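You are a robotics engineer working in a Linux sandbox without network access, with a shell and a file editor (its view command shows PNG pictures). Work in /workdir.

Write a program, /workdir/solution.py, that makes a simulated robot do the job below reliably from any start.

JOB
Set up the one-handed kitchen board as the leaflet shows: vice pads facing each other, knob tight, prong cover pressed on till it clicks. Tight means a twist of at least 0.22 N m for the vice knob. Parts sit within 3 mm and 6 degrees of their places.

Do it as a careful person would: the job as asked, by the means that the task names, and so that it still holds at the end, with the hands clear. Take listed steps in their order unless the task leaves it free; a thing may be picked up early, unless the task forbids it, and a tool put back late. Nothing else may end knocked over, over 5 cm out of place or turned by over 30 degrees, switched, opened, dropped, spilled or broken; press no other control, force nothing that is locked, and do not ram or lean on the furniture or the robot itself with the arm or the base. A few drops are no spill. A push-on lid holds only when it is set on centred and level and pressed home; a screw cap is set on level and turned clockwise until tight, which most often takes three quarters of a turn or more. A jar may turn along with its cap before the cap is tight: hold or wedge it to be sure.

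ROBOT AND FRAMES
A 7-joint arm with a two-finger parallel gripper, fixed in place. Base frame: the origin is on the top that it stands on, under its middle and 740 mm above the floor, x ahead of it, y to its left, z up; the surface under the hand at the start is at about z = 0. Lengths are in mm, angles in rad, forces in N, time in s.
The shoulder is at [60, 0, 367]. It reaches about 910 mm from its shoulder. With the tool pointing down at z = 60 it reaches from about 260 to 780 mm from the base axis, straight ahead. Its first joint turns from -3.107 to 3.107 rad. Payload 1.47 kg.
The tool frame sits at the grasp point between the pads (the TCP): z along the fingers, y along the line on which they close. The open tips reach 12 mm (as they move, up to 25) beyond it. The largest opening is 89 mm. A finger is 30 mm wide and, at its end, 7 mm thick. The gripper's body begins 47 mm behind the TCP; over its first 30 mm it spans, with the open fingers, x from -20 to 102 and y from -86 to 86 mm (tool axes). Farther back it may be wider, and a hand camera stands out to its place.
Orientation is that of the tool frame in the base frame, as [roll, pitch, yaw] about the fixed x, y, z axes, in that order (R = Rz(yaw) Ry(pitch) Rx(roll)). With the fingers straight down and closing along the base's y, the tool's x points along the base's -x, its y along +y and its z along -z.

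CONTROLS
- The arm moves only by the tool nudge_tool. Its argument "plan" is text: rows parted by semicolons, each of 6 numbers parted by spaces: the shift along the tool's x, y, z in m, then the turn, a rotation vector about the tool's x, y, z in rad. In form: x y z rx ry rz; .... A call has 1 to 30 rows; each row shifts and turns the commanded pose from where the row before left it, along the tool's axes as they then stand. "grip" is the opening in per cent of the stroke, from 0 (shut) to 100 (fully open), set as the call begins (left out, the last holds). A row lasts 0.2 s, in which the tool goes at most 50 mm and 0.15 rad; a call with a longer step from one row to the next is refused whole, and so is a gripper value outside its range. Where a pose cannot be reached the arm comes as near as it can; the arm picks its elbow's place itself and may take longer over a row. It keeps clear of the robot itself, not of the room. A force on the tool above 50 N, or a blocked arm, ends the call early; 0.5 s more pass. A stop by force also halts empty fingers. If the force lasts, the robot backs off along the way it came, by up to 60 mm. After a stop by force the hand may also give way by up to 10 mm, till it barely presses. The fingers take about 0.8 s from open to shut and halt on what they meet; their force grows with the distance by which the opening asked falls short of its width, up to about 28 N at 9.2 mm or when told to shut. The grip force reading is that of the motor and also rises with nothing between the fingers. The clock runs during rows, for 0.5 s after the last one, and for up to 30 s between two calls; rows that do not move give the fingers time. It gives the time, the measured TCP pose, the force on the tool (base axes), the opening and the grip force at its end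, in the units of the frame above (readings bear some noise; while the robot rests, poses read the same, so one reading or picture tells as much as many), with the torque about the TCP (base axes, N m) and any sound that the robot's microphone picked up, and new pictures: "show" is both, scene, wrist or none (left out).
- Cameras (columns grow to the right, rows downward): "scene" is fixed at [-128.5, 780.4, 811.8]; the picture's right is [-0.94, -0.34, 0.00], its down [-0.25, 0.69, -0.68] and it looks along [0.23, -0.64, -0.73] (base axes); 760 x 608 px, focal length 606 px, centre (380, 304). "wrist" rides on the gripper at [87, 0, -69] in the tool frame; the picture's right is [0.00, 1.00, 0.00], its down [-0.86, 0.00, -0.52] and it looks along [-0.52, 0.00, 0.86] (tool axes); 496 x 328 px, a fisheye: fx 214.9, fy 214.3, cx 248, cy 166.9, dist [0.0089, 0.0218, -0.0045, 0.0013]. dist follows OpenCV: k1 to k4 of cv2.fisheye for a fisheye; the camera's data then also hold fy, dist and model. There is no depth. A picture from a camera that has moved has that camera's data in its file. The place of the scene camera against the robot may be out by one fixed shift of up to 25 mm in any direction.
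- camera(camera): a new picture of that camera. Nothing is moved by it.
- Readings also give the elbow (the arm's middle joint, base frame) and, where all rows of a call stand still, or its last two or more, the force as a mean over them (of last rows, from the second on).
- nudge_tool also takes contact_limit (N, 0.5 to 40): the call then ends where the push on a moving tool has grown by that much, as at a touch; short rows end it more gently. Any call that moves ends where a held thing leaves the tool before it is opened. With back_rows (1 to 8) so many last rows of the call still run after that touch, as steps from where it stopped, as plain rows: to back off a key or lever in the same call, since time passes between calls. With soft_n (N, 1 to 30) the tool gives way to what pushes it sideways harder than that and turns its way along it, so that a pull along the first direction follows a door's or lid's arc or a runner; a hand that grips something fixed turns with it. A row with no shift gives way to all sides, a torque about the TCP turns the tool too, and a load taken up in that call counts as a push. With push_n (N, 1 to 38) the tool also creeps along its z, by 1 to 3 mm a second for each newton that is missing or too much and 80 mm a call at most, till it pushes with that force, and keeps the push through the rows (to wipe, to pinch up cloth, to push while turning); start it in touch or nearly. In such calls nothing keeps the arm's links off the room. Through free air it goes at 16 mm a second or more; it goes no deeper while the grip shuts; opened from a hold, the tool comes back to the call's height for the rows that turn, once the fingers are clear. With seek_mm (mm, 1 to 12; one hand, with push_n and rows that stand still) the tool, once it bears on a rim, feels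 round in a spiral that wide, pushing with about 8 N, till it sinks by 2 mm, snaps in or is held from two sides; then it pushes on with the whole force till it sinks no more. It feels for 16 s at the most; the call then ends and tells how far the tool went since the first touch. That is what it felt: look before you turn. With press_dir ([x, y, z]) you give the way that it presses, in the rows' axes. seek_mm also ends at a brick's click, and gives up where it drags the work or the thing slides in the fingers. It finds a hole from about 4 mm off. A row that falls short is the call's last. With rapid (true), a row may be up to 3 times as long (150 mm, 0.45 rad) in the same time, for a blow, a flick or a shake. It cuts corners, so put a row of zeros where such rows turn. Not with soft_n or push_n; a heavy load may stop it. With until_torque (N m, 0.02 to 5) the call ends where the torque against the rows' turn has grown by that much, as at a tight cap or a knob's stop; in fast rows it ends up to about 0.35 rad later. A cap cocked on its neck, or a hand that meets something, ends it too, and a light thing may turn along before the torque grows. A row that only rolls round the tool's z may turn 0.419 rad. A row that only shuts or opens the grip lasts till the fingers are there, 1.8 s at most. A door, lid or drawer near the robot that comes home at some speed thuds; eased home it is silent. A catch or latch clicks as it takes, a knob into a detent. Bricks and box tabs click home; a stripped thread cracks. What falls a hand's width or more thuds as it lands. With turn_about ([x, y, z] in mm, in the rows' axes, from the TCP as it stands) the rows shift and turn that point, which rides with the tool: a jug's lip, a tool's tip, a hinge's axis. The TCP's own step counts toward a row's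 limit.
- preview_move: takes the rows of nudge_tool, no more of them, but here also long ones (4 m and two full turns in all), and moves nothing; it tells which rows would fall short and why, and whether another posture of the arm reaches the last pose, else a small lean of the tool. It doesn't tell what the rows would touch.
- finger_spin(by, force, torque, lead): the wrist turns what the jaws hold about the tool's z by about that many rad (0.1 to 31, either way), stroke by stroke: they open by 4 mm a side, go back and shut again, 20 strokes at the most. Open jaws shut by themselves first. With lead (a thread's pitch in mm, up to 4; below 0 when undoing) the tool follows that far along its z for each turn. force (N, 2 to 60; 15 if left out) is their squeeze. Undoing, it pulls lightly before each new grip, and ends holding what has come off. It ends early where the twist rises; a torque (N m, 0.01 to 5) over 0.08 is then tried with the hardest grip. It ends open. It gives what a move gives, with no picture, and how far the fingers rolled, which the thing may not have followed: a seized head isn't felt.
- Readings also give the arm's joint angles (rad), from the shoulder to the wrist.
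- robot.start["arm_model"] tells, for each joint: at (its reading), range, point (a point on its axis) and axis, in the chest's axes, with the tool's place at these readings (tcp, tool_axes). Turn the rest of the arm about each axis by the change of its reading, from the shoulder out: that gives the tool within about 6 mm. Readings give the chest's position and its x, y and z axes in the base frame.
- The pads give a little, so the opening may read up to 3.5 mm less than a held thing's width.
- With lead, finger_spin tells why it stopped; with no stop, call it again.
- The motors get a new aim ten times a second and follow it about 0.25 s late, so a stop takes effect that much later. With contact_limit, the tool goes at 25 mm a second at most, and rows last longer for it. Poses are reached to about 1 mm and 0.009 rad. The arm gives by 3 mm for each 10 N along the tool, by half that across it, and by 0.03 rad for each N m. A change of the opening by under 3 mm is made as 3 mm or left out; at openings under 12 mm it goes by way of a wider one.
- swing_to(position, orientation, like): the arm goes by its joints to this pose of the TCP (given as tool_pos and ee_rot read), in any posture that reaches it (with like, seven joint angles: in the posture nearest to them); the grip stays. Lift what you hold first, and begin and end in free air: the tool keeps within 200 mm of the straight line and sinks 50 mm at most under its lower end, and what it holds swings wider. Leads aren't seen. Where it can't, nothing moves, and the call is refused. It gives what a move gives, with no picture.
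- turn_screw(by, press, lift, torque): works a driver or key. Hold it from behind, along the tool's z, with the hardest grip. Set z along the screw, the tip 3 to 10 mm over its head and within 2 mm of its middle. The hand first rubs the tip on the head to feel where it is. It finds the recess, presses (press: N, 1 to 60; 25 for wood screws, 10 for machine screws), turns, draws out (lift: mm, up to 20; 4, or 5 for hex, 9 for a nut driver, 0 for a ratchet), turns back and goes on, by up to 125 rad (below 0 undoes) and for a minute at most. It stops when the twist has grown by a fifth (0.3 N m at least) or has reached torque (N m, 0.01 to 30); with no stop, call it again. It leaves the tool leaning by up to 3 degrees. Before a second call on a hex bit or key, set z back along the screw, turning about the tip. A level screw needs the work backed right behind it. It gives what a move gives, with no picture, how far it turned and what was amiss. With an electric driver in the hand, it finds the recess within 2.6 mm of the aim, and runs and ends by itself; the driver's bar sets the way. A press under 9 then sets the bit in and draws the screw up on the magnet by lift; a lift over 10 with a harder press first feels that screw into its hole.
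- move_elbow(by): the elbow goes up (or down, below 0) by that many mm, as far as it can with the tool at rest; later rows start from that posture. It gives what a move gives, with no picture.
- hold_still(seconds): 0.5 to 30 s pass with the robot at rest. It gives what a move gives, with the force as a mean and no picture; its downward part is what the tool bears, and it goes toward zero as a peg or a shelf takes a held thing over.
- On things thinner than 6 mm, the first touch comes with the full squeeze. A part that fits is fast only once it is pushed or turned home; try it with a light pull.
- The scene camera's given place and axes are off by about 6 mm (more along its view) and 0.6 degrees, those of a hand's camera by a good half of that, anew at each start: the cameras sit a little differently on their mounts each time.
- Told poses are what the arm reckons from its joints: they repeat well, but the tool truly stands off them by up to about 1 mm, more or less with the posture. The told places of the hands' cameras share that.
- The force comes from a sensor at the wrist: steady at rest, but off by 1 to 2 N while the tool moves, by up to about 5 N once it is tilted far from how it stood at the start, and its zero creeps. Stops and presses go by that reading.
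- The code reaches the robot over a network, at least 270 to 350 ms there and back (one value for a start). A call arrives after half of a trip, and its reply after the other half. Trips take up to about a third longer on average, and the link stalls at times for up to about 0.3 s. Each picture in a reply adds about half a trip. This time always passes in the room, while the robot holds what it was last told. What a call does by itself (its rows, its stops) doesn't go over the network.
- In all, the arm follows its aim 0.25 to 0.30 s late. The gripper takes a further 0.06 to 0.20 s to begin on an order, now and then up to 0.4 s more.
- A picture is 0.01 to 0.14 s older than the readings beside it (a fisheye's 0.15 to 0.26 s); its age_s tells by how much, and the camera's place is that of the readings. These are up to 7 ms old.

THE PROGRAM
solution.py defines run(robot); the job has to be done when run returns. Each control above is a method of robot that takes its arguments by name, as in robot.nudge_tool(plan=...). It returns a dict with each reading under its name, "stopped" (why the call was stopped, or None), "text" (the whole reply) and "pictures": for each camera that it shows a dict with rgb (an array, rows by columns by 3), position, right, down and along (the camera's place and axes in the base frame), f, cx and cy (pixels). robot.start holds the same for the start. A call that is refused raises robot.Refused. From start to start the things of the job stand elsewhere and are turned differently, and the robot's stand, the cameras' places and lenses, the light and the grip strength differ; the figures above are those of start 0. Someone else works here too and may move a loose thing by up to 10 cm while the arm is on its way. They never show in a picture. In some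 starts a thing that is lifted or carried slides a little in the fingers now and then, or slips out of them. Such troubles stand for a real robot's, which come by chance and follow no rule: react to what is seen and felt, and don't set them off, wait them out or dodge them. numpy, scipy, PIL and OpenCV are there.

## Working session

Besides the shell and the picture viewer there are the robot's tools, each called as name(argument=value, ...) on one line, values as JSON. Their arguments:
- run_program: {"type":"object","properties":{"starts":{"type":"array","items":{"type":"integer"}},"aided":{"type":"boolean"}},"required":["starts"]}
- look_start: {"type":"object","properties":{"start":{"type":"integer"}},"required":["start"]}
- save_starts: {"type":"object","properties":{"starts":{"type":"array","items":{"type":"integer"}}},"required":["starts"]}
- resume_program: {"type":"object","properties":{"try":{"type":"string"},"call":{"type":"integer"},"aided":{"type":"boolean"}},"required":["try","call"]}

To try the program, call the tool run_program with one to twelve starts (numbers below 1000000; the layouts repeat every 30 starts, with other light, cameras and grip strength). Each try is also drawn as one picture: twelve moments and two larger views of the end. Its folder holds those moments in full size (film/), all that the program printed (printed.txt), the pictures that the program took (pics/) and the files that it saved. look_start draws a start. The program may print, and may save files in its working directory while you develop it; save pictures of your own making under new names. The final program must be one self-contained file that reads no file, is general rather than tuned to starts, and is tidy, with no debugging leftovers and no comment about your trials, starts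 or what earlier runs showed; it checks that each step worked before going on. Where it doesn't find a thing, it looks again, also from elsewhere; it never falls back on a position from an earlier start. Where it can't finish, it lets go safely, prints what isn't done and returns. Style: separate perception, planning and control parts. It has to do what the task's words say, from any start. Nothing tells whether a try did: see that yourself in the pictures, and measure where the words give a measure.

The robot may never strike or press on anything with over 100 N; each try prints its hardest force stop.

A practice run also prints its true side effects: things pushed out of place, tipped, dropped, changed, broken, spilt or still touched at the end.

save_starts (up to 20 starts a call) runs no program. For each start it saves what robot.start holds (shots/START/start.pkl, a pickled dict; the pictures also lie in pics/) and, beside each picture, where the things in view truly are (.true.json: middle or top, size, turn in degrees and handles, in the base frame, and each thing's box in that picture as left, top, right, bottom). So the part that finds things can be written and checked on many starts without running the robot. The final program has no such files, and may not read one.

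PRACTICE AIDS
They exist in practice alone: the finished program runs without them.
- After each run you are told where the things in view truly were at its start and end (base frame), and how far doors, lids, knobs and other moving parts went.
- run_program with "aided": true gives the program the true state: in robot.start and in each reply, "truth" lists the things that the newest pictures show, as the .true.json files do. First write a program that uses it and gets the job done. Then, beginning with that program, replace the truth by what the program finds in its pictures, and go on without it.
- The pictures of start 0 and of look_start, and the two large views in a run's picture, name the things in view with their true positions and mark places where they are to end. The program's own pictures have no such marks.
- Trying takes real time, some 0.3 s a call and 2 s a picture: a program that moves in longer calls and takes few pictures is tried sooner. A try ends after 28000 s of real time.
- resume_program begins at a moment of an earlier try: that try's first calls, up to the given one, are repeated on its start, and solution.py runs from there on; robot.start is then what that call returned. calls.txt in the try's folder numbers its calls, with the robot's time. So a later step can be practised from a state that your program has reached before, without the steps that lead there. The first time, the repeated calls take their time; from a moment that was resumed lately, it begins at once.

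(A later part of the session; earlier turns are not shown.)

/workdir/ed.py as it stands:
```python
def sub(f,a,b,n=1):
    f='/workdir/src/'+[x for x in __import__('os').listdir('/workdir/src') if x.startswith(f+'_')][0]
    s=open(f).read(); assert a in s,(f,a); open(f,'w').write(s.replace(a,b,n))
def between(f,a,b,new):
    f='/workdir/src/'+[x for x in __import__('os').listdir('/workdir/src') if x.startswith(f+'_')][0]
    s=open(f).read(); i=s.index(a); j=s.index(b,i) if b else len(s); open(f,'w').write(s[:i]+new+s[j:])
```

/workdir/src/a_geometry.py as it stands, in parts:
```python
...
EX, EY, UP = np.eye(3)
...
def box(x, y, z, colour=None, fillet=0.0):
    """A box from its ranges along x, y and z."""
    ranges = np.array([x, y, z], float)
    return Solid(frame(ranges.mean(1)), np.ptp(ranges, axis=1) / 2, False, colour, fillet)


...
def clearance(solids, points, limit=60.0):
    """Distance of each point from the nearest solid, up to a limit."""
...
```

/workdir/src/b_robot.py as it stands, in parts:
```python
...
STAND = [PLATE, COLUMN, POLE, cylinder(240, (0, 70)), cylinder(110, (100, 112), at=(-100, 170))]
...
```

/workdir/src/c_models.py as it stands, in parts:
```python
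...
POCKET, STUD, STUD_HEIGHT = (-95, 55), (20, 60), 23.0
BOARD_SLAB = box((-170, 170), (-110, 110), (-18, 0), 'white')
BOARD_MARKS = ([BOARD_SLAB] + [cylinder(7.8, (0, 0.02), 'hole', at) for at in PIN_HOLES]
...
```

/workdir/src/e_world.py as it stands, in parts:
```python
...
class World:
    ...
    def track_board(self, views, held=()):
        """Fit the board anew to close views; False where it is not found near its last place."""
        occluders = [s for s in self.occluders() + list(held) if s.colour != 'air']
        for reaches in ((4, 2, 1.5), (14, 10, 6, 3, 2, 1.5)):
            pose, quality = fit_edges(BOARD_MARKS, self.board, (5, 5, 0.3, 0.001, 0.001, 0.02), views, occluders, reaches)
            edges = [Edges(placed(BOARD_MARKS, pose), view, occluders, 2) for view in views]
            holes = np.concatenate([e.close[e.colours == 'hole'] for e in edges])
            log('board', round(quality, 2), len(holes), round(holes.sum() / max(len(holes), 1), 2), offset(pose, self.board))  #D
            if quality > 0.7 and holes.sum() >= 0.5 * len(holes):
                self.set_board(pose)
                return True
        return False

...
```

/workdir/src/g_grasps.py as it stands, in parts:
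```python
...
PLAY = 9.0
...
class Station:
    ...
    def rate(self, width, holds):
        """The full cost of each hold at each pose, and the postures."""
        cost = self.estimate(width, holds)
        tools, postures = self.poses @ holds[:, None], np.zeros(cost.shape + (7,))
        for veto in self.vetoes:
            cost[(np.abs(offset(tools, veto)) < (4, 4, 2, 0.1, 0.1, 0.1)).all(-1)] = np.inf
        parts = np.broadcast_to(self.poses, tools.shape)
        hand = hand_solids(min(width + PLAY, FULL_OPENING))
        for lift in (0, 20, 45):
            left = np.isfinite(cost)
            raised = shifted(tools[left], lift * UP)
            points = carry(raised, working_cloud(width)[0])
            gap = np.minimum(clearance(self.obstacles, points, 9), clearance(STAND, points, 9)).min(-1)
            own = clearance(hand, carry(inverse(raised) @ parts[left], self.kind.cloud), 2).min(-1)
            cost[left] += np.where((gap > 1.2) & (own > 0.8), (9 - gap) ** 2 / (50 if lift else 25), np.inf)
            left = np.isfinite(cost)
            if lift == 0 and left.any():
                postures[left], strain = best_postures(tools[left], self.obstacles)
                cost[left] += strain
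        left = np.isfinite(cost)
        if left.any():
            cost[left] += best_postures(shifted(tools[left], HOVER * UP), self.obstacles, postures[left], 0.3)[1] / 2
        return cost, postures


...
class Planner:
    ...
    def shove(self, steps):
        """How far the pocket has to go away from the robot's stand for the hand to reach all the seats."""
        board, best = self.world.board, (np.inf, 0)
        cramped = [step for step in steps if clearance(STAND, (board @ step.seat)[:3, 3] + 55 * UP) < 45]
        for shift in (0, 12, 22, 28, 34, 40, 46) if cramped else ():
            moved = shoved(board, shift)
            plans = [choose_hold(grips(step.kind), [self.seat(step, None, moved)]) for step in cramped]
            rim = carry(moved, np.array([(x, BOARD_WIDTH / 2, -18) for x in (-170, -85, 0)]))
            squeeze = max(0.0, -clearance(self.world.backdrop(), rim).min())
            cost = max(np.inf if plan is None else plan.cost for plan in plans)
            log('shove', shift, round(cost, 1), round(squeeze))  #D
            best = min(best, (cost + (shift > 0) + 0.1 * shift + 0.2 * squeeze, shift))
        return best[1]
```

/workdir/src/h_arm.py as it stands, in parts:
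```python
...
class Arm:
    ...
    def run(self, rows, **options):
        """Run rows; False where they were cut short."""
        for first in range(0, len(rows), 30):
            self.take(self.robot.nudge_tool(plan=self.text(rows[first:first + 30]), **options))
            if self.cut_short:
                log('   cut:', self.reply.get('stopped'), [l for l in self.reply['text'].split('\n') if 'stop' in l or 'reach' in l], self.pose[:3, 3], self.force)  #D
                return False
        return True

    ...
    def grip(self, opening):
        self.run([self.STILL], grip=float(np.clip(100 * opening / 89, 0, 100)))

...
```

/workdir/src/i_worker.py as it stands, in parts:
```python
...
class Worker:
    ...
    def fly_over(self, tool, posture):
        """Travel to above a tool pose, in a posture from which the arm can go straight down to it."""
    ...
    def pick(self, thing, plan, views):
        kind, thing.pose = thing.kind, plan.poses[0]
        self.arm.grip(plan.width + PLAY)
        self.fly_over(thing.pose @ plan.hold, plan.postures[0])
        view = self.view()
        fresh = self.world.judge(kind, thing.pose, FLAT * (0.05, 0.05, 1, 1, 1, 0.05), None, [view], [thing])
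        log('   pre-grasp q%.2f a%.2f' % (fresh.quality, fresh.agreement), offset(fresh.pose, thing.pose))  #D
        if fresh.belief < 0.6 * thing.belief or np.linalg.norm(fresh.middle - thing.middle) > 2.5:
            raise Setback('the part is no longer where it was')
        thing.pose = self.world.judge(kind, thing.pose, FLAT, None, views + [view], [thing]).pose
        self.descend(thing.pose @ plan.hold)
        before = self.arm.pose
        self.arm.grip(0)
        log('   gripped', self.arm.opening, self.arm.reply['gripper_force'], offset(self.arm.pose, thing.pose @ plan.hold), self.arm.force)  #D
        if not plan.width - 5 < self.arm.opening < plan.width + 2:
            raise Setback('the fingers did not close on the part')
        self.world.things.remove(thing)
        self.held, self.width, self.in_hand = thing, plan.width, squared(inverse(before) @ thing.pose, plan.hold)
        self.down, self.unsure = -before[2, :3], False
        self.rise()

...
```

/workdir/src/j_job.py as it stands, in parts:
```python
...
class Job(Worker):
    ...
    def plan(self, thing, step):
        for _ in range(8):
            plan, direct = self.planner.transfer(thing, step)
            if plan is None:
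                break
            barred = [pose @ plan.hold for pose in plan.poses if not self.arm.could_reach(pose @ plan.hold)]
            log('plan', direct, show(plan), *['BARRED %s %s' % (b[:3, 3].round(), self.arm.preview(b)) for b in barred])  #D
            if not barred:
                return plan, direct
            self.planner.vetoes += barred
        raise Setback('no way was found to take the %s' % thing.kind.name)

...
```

View /workdir/v/a.png

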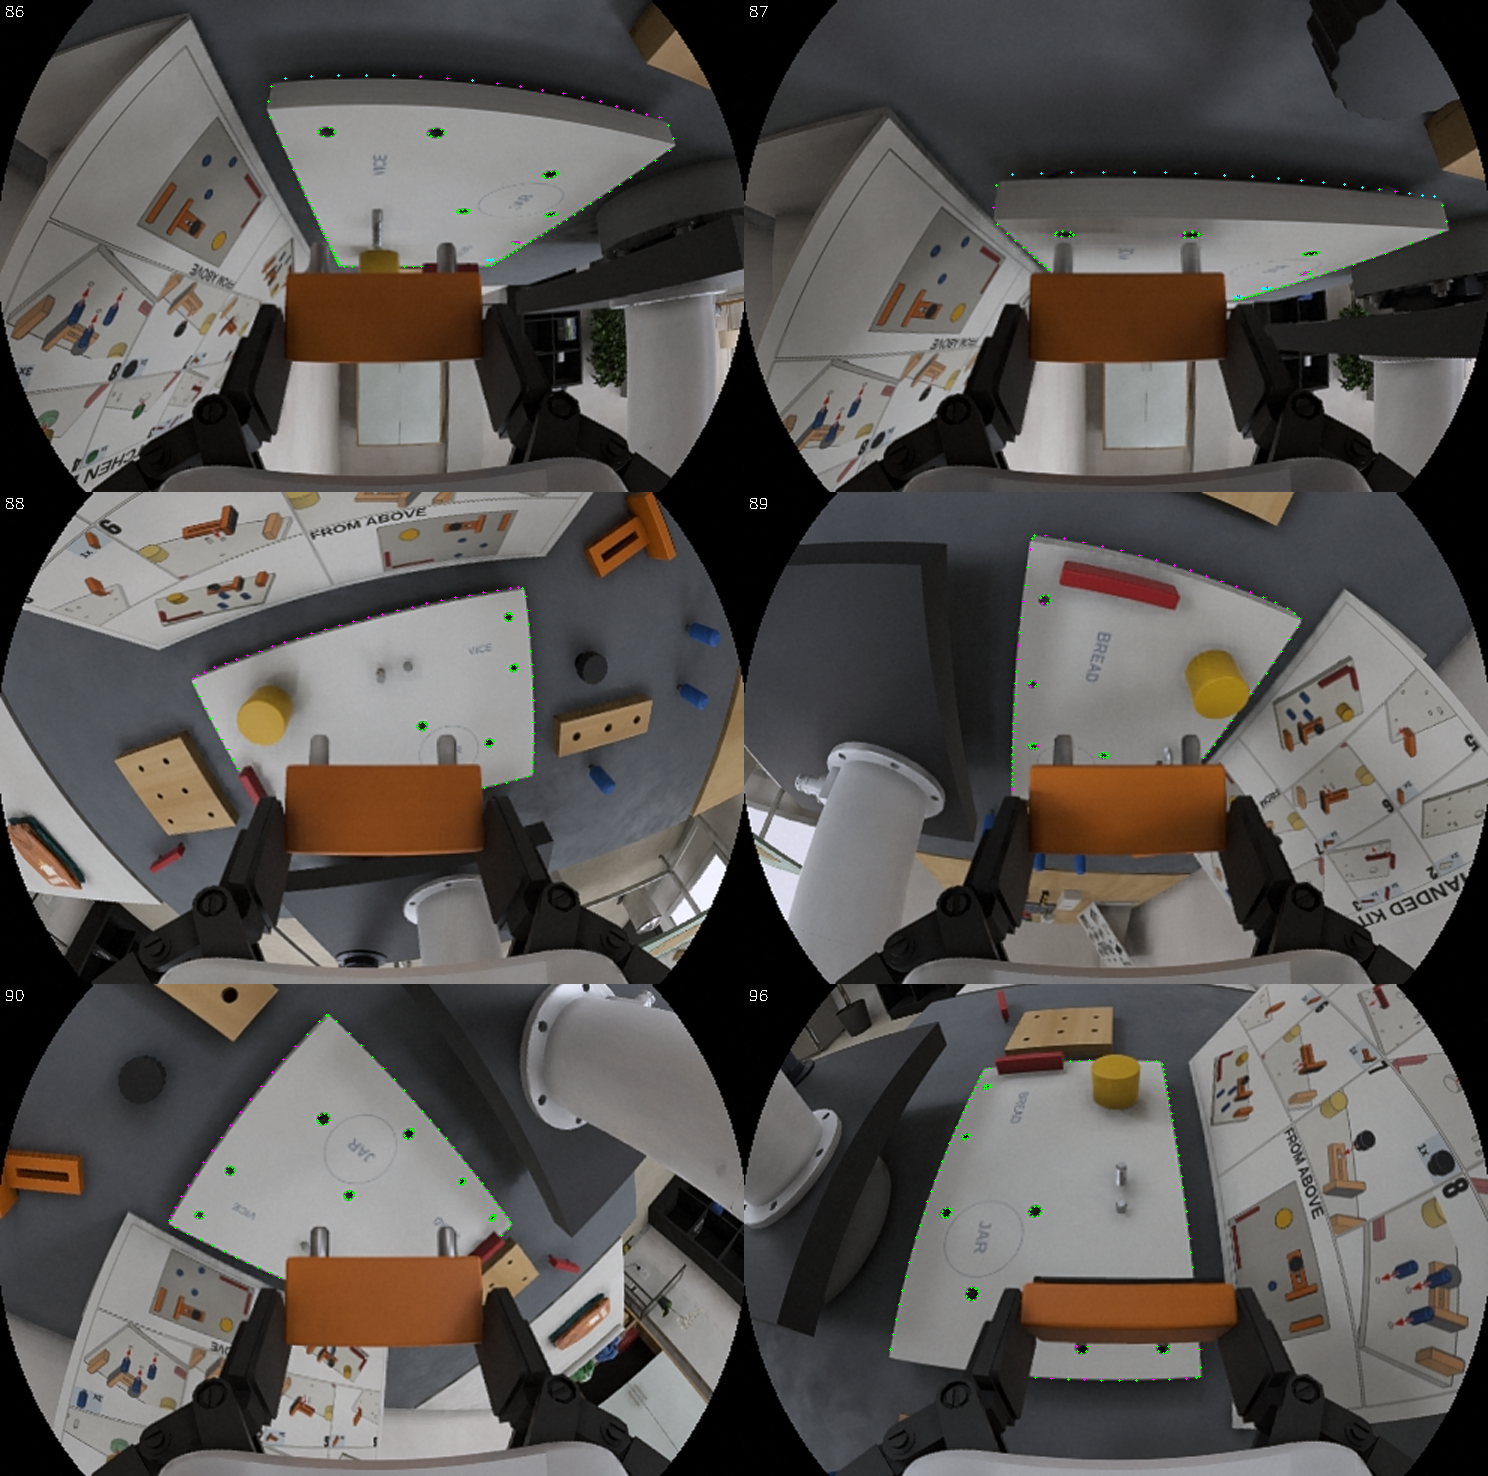

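```bash
cd /workdir; python - <<'E'
from ed import *
sub('e',"if quality > 0.7 and holes.sum() >= 0.5 * len(holes):","if quality > 0.55 and holes.sum() >= 0.45 * len(holes):")
sub('c',"BOARD_SLAB = box((-170, 170), (-110, 110), (-18, 0), 'white')","BOARD_SLAB = box((-170, 170), (-110, 110), (-16.5, 0), 'white')")
sub('g',"clearance(STAND, points, 9)).min(-1)","clearance(STAND, points, 12) - 3).min(-1)")
sub('g',"+ 55 * UP) < 45]","+ 55 * UP) < 60]")
sub('j',"""            barred = [pose""","""            self.arm.grip(plan.width + PLAY)
            barred = [pose""")
sub('i',"""        self.arm.grip(plan.width + PLAY)
        self.fly_over(thing.pose @ plan.hold""","""        self.fly_over(thing.pose @ plan.hold""")
sub('h',"""self.reply.get('stopped'), [l for l in self.reply['text'].split('\\n') if 'stop' in l or 'reach' in l], self.pose""","""(self.reply.get('stopped') or str([l for l in self.reply['text'].split('\\n') if 'stop' in l or 'reach' in l]))[:70], self.pose""")
E
cat t7.py
```

```text
from dv import *
import json,pickle,os
def truth_world(i):
    if i in DS: T=load(i)[1]
    w=World(); w.board=tboard(T)
    for t in T:
        if 'leaflet' in t['name']: w.leaflet=frame((*t['centre'][:2],0),about(UP,np.radians(t['yaw'])))@frame((0,-96,0))
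    V,T=load(i); V=[r for k,r in enumerate(V) if k==0 or r['tool_pos']!=V[k-1]['tool_pos'] or r['ee_rot']!=V[k-1]['ee_rot']]
    f='/tmp/w%d.pkl'%i
    if not os.path.exists(f):
        sv=[mkview(r,w.calibration) for r in V if r['tag']=='survey']; bv=[mkview(r,w.calibration) for r in V if r['tag']=='board']
        w.balance_colours(sv+bv); B,q=calibrate(w.board,bv+nearest_views(sv,w.board[:3,3],4),[]); w.set_board(B); w.detect(sv+bv)
        pickle.dump([(list(KIT).index(t.kind),t.pose) for t in w.things],open(f,'wb'))
    w.things=[Thing(list(KIT)[k],p) for k,p in pickle.load(open(f,'rb'))]
    return w
def show(pl):
    if pl is None: return 'NONE'
    return 'c%.1f w%.0f '%(pl.cost,pl.width)+' '.join('%s tilt%.0f'%((P@pl.hold)[:3,3].round().astype(int),np.degrees(np.arccos(np.clip(-(P@pl.hold)[2,2],-1,1)))) for P in pl.poses)
if __name__=='__main__':
  t=time.time(); print([(k.name[:8],[len(g.holds) for g in grips(k)]) for k in KIT if k.grips],time.time()-t,len(hand_cloud(20)),len(working_cloud(20)[1]))
  for i in [int(a) for a in sys.argv[1:]]:
    w=truth_world(i); pl=Planner(w); t=time.time(); sh=pl.shove(STEPS); print(i,'shove',sh,'%.1fs'%(time.time()-t)); w.set_board(w.board@frame(sh*EY))
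    for st in STEPS:
        c=[t for t in w.of_kind(st.kind) if t.seat is None]
        if not c: print('  missing',st.kind.name); continue
        th=c[0]; t=time.time(); p,d=pl.transfer(th,st); print('  %-10s'%st.kind.name[:10],show(p),'' if d else 'DETOUR up=%s'%p.poses[1][2,:3].round(1),'%.1fs'%(time.time()-t),flush=True)
        th.seat=st.seat; w.set_board(w.board)
```

```bash
cd /workdir && ./build.sh && wc -l src/*.py solution.py && cat build.sh && cat dev_log.py && ls
```

```text
   229 src/a_geometry.py
   100 src/b_robot.py
   140 src/c_models.py
   311 src/d_vision.py
   330 src/e_world.py
   170 src/f_motion.py
   259 src/g_grasps.py
   114 src/h_arm.py
   211 src/i_worker.py
   267 src/j_job.py
  2164 solution.py
  4295 total
#!/bin/bash
cd /workdir
if [ "$1" = final ]; then cat src/*.py | grep -v '#D$' > solution.py; else cat src/*.py dev_log.py > solution.py; fi
python -c "import ast;ast.parse(open('solution.py').read())"


# ---- development aids
import time as _time, pickle as _pickle
np.set_printoptions(suppress=True, precision=3, linewidth=250)
_JOB = [None]
_SHOTS = []
def log(*a, level=0):
    t = _JOB[0].arm.reply['t'] if _JOB[0] else 0
    n = _JOB[0].calls[0] if _JOB[0] else 0
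    print('%4d %5.0f %3d' % (n, t, len(_SHOTS)), *a, file=open('log%d.txt' % level, 'a'))
def show(pl):
    if pl is None: return 'NONE'
    return 'c%.1f w%.0f ' % (pl.cost, pl.width) + ' '.join('%s tilt%.0f' % ((P @ pl.hold)[:3, 3].round().astype(int), np.degrees(np.arccos(np.clip(-(P @ pl.hold)[2, 2], -1, 1)))) for P in pl.poses)
def watch(job):
    _JOB[0] = job; job.calls = [0]
    take = job.arm.take
    def counted(reply):
        take(reply); job.calls[0] += 1
        if 'heard' in reply['text']: log('   HEARD', reply['text'][reply['text'].index('heard'):][:80].replace('\n', ' '))
    job.arm.take = counted
    view = job.view
    def saved():
        v = view(); r = job.arm.reply; w = job.world; pic = dict(v.data); pic['rgb'] = cv2.imencode('.png', pic['rgb'])[1]
        state = dict(pic=pic, tool=job.arm.pose, opening=job.arm.opening, joints=job.arm.joints, cal=vars(w.calibration).copy(), board=w.board, leaflet=w.leaflet, truth=r.get('truth'),
                     things=[(list(KIT).index(t.kind), t.pose, t.seat) for t in w.things], held=None if job.held is None else (list(KIT).index(job.held.kind), job.in_hand, job.width))
        _pickle.dump(state, open('views.pkl', 'ab')); _SHOTS.append(0)
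        return v
    job.view = saved
    fin = job.finish
    def finish():
        fin(); log('END cpu %.0f' % _time.process_time(), job.world.board[:3, 3] if job.world.board is not None else '')
    job.finish = finish
ba0.py
base0.py
base1.py
build.sh
cal0.npy
data.py
dev_collect.py
dev_log.py
dev_x.py
dv.py
ed.py
kin0.py
pics
q.py
runs
rv.py
shots
solution.py
src
start0
t1.py
t2.py
t3.py
t4.py
t5.py
t6.py
t7.py
t8.py
tab.py
util.py
v
```

```bash
cd /workdir && cat src/h_arm.py src/i_worker.py
```

```text
# =============================================================================
# Control: the arm
# =============================================================================

class Setback(Exception):
    """A move did not go as planned; the step looks again and starts anew."""


class Arm:
    """The robot's controls in terms of poses in the base frame."""

    STILL = np.zeros(6)
    STIFFNESS = 3.5
    SWING_STEP = np.array([0.9, 0.6, 0.7, 0.6, 0.8, 0.7, 1.6])

    def __init__(self, robot):
        self.robot = robot
        self.take(robot.start)

    def take(self, reply):
        self.reply = reply
        self.pose = frame(reply['tool_pos'], Rotation.from_euler('xyz', reply['ee_rot']).as_matrix())
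        self.joints = np.array(reply['joint angles'], float)
        self.force = np.array(reply.get('mean force', reply['ft_force']), float)
        self.moment = np.array(reply['moment'], float)
        self.opening = float(np.clip(reply['grip_width'], 0, FULL_OPENING))

    def said(self, *words):
        return any(word in self.reply['text'] for word in words)

    @property
    def cut_short(self):
        return bool(self.reply.get('stopped')) or self.said('stopped in', 'out of reach')

    def rows_to(self, target, step, turn=0.12):
        """Rows for a straight move from the present pose."""
        change = offset(target, self.pose)
        n = int(max(1, np.ceil(np.linalg.norm(change[:3]) / step), np.ceil(np.linalg.norm(change[3:]) / turn)))
        axes = nudged(self.pose, np.outer(np.arange(n) / n, change))[:, :3, :3]
        return list(np.hstack([change[:3] @ axes / 1000, change[3:] @ axes]) / n)

    @staticmethod
    def text(rows):
        return ';'.join(' '.join('%.6f' % value for value in row) for row in rows)

    def run(self, rows, **options):
        """Run rows; False where they were cut short."""
        for first in range(0, len(rows), 30):
            self.take(self.robot.nudge_tool(plan=self.text(rows[first:first + 30]), **options))
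            if self.cut_short:
                log('   cut:', (self.reply.get('stopped') or str([l for l in self.reply['text'].split('\n') if 'stop' in l or 'reach' in l]))[:70], self.pose[:3, 3], self.force)  #D
                return False
        return True

    def line(self, target, step=20.0, **options):
        return self.run(self.rows_to(target, step), **options)

    def settle(self, target, tolerance=0.25):
        """Take out what the arm falls short of a pose by."""
        for _ in range(4):
            miss = offset(target, self.pose)
            if np.linalg.norm(miss[:2]) < tolerance and abs(miss[2]) < 2 * tolerance and np.abs(miss[3:]).max() < 0.005:
                return
            if not self.line(target, 5):
                return

    def roll(self, angle, step=0.4, lead=0.0, **options):
        """Turn about the tool's z, advancing by lead for each turn."""
        n = int(np.ceil(abs(angle) / step))
        return self.run([np.array([0, 0, lead / (2000 * PI), 0, 0, 1]) * angle / n for _ in range(n)], **options)

    def preview(self, target):
        change = offset(target, self.pose) @ np.kron(np.eye(2), self.pose[:3, :3])
        return self.robot.preview_move(plan=self.text([change * (1e-3, 1e-3, 1e-3, 1, 1, 1)]))['text']

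    def reaches(self, target):
        """Whether a straight move gets to a pose."""
        return 'fall short' not in self.preview(target)

    def could_reach(self, target):
        """Whether any posture holds the tool at a pose."""
        text = self.preview(target)
        return 'fall short' not in text or 'another posture' in text

    def ease(self, unloaded):
        """Rise until the hand no longer presses down."""
        for _ in range(3):
            load = self.force[2] - unloaded[2]
            if load > 2.5:
                self.line(shifted(self.pose, (load - 1) / self.STIFFNESS * UP))

    def grip(self, opening):
        self.run([self.STILL], grip=float(np.clip(100 * opening / 89, 0, 100)))

    def swing(self, q, splits=2):
        pose = tool_pose(q)
        try:
            self.take(self.robot.swing_to(position=pose[:3, 3].tolist(), like=q.tolist(),
                                          orientation=Rotation.from_matrix(pose[:3, :3]).as_euler('xyz').tolist()))
        except self.robot.Refused:
            log('refused', self.joints, q, __import__('sys').exc_info()[1])  #D
            if splits:
                self.swing((self.joints + q) / 2, splits - 1)
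                self.swing(q, splits - 1)
            elif self.reaches(pose):
                self.line(pose)
        if np.linalg.norm(self.pose[:3, 3] - pose[:3, 3]) > 8:
            raise Setback('the arm did not get where it was sent')

    def picture(self):
        self.run([self.STILL], show='wrist')
        return self.reply['pictures']['wrist']


# =============================================================================
# Control: looking, travelling and handling
# =============================================================================

class Worker:
    """Looks at things, takes them up and lets them go, and keeps the known world up to date."""

    def __init__(self, robot):
        self.arm, self.world = Arm(robot), World()
        self.planner = Planner(self.world)
        self.held, self.width, self.in_hand = None, 0.0, np.eye(4)
        self.down, self.unsure = UP, False

    # ---- travelling

    @property
    def cloud(self):
        hand = hand_cloud(round(self.arm.opening))
        return hand if self.held is None else np.concatenate([hand, carry(self.in_hand, self.held.kind.cloud)])

    @property
    def obstacles(self):
        return [UNKNOWN_ROOM] if self.world.board is None else self.world.solids()

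    def rise(self):
        hover = hover_pose(self.arm.pose, self.cloud, self.obstacles)
        if hover[2, 3] > self.arm.pose[2, 3] + 4 and carry(self.arm.pose, self.cloud)[:, 2].min() < HOVER + 40:
            self.arm.line(hover, 8)
            self.feel_load()

    def travel(self, q):
        self.rise()
        for margin in (22, 12):
            path = plan_path(self.arm.joints, q, self.cloud, self.obstacles + [LAYER], margin)
            if path is not None:
                break
        else:
            path = route_over(self.arm.joints, q, self.cloud, self.obstacles + [LAYER])
        if path is None:
            raise Setback('there is no clear path')
        for corner in path:
            for posture in between(self.arm.joints, corner, Arm.SWING_STEP):
                self.arm.swing(posture)
                self.feel_load()

    def fly_over(self, tool, posture):
        """Travel to above a tool pose, in a posture from which the arm can go straight down to it."""
        hover = hover_pose(tool, self.cloud, self.obstacles)
        q, cost = best_postures(hover[None], self.obstacles, posture)
        if np.isfinite(cost[0]):
            self.travel(q[0])
            if self.arm.reaches(tool):
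                return
            log('   preview:', self.arm.preview(tool), self.arm.joints, posture)  #D
        self.planner.vetoes.append(tool)
        raise Setback('the arm cannot go down there')

    def descend(self, tool):
        """Go down to a pose through what should be free air."""
        self.arm.settle(shifted(tool, (self.arm.pose[2, 3] - tool[2, 3]) * UP), 1.5)
        if not self.arm.line(tool, 3.0, contact_limit=8) and self.arm.pose[2, 3] > tool[2, 3] + 2:
            raise Setback('something is in the way')
        self.arm.settle(tool)

    # ---- looking

    def view(self):
        picture = self.arm.picture()
        view = View(picture, self.arm.pose, self.arm.opening, self.world.calibration)
        if self.held is not None:
            view.load = placed(self.held.kind.solids, view.tool @ self.in_hand)
        return view

    def views_from(self, postures):
        views = []
        for q in postures:
            try:
                self.travel(q)
            except Setback:
                log('   view skipped')  #D
                continue
            views.append(self.view())
        return views

    def look_at(self, place, count, distance=190, without=(), views=()):
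        """The given views and some more of a place, from other sides."""
        taken = [unit(place - view.eye) for view in views]
        return list(views) + self.views_from(viewpoints(place, distance, count, self.arm.joints, self.cloud, self.obstacles,
                                                        self.world.occluders(without), taken))

    def follow_board(self, views):
        """Make sure of the board's place; where it is no longer there, search for it from higher up."""
        if self.world.track_board(views, views[-1].load):
            return
        views = self.look_at(self.world.board[:3, 3], 3, 330)
        if not views or not (self.world.track_board(views) or self.world.find_board(views)):
            raise Setback('the board is not in sight')
        self.world.find_leaflet(views)
        raise Setback('the board has moved')

    # ---- taking up and letting go

    def feel_load(self):
        """Notice when the fingers have shut on nothing."""
        if self.held is not None and self.arm.opening < self.width - 5.5:
            log('LOST', self.held.kind.name, self.arm.opening, self.arm.pose[:3, 3])  #D
            self.held = None
            self.world.last_lost = self.arm.pose[:3, 3] * (1, 1, 0)
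            raise Setback('the part slipped out')

    def see_load(self, view):
        """Refit the held part's pose in the hand; True where it has slid."""
        self.feel_load()
        before = self.in_hand
        self.in_hand, agreement = self.world.fit_held(self.held.kind, before, view, self.down)
        self.down, slid = -view.tool[2, :3], not np.allclose(self.in_hand, before, atol=1e-3)
        log('   in hand a%.2f' % agreement, offset(self.in_hand, before) if slid else '')  #D
        if agreement < 0:
            raise Setback('the part sits badly in the fingers')
        self.unsure |= slid
        return slid

    def pick(self, thing, plan, views):
        kind, thing.pose = thing.kind, plan.poses[0]
        self.fly_over(thing.pose @ plan.hold, plan.postures[0])
        view = self.view()
        fresh = self.world.judge(kind, thing.pose, FLAT * (0.05, 0.05, 1, 1, 1, 0.05), None, [view], [thing])
        log('   pre-grasp q%.2f a%.2f' % (fresh.quality, fresh.agreement), offset(fresh.pose, thing.pose))  #D
        if fresh.belief < 0.6 * thing.belief or np.linalg.norm(fresh.middle - thing.middle) > 2.5:
            raise Setback('the part is no longer where it was')
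        thing.pose = self.world.judge(kind, thing.pose, FLAT, None, views + [view], [thing]).pose
        self.descend(thing.pose @ plan.hold)
        before = self.arm.pose
        self.arm.grip(0)
        log('   gripped', self.arm.opening, self.arm.reply['gripper_force'], offset(self.arm.pose, thing.pose @ plan.hold), self.arm.force)  #D
        if not plan.width - 5 < self.arm.opening < plan.width + 2:
            raise Setback('the fingers did not close on the part')
        self.world.things.remove(thing)
        self.held, self.width, self.in_hand = thing, plan.width, squared(inverse(before) @ thing.pose, plan.hold)
        self.down, self.unsure = -before[2, :3], False
        self.rise()

    def let_go(self):
        thing, self.held = self.held, None
        thing.pose = self.arm.pose @ self.in_hand
        self.world.things.append(thing)
        self.arm.grip(self.width + PLAY)
        self.rise()
        return thing

    def touch_down(self, tool, force, beyond=0.0):
        """Sink slowly towards a pose until the hand presses with a force.

        Gives how far above the pose it ends, and whether something clicked.
        """
        unloaded = self.arm.force
        self.arm.line(shifted(tool, -(beyond + force / Arm.STIFFNESS) * UP), 0.9, contact_limit=force)
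        above, clicked = self.arm.pose[2, 3] - tool[2, 3], self.arm.said('snap', 'click')
        log('   touch', offset(self.arm.pose, tool), self.arm.force - unloaded, self.arm.said('snap', 'click'))  #D
        self.arm.ease(unloaded)
        return above, clicked

    @property
    def grip(self):
        return Grip(self.width, inverse(self.in_hand)[None], np.zeros(1))

    def lay_down(self, plan=None):
        """Set the held part on the free table, as planned or else as it is held."""
        for _ in range(3):
            plan = plan or self.planner.putting_away(self.held, self.grip)
            if plan is None:
                break
            self.fly_over(plan.poses[-1] @ inverse(self.in_hand), plan.postures[-1])
            if self.see_load(self.view()):
                plan = None
                continue
            tool = plan.poses[-1] @ inverse(self.in_hand)
            self.descend(shifted(tool, 5 * UP))
            self.touch_down(tool, 3.5, beyond=3)
            self.let_go()
            return
        raise Setback('the part cannot be laid down as it is held')

    def free_hand(self):
        """After a setback: get clear, and set down whatever the hand holds."""
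        for plan_it in (True, True, False):
            try:
                if self.held is None and self.arm.pose[2, 3] < HOVER and self.arm.opening < self.width + 3:
                    self.arm.grip(self.arm.opening + PLAY)
                self.rise()
                if self.held is not None and plan_it:
                    self.lay_down()
                elif self.held is not None:
                    self.drop_gently()
                return
            except Setback as setback:
                log('   free_hand:', setback)  #D
                continue

    def drop_gently(self):
        """Lower a part whose pose in the hand is unsure onto a free spot until it touches, and open."""
        spots = self.planner.free_spots(self.held)
        tools = frame(spots[:, None] + (0, 0, 40), about(UP, spread(PI, PI / 4)) @ POINTING_DOWN).reshape(-1, 4, 4)
        q, cost = best_postures(tools, self.obstacles)
        cost -= 0.1 * clearance(self.obstacles + STAND, carry(tools, hand_cloud(FULL_OPENING))).min(-1, initial=60)
        if len(tools):
            self.fly_over(tools[cost.argmin()], q[cost.argmin()])
        self.arm.line(shifted(self.arm.pose, (tip_depth(self.width) + 3 - self.arm.pose[2, 3]) * UP), 1.5, contact_limit=4)
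        self.let_go()
```

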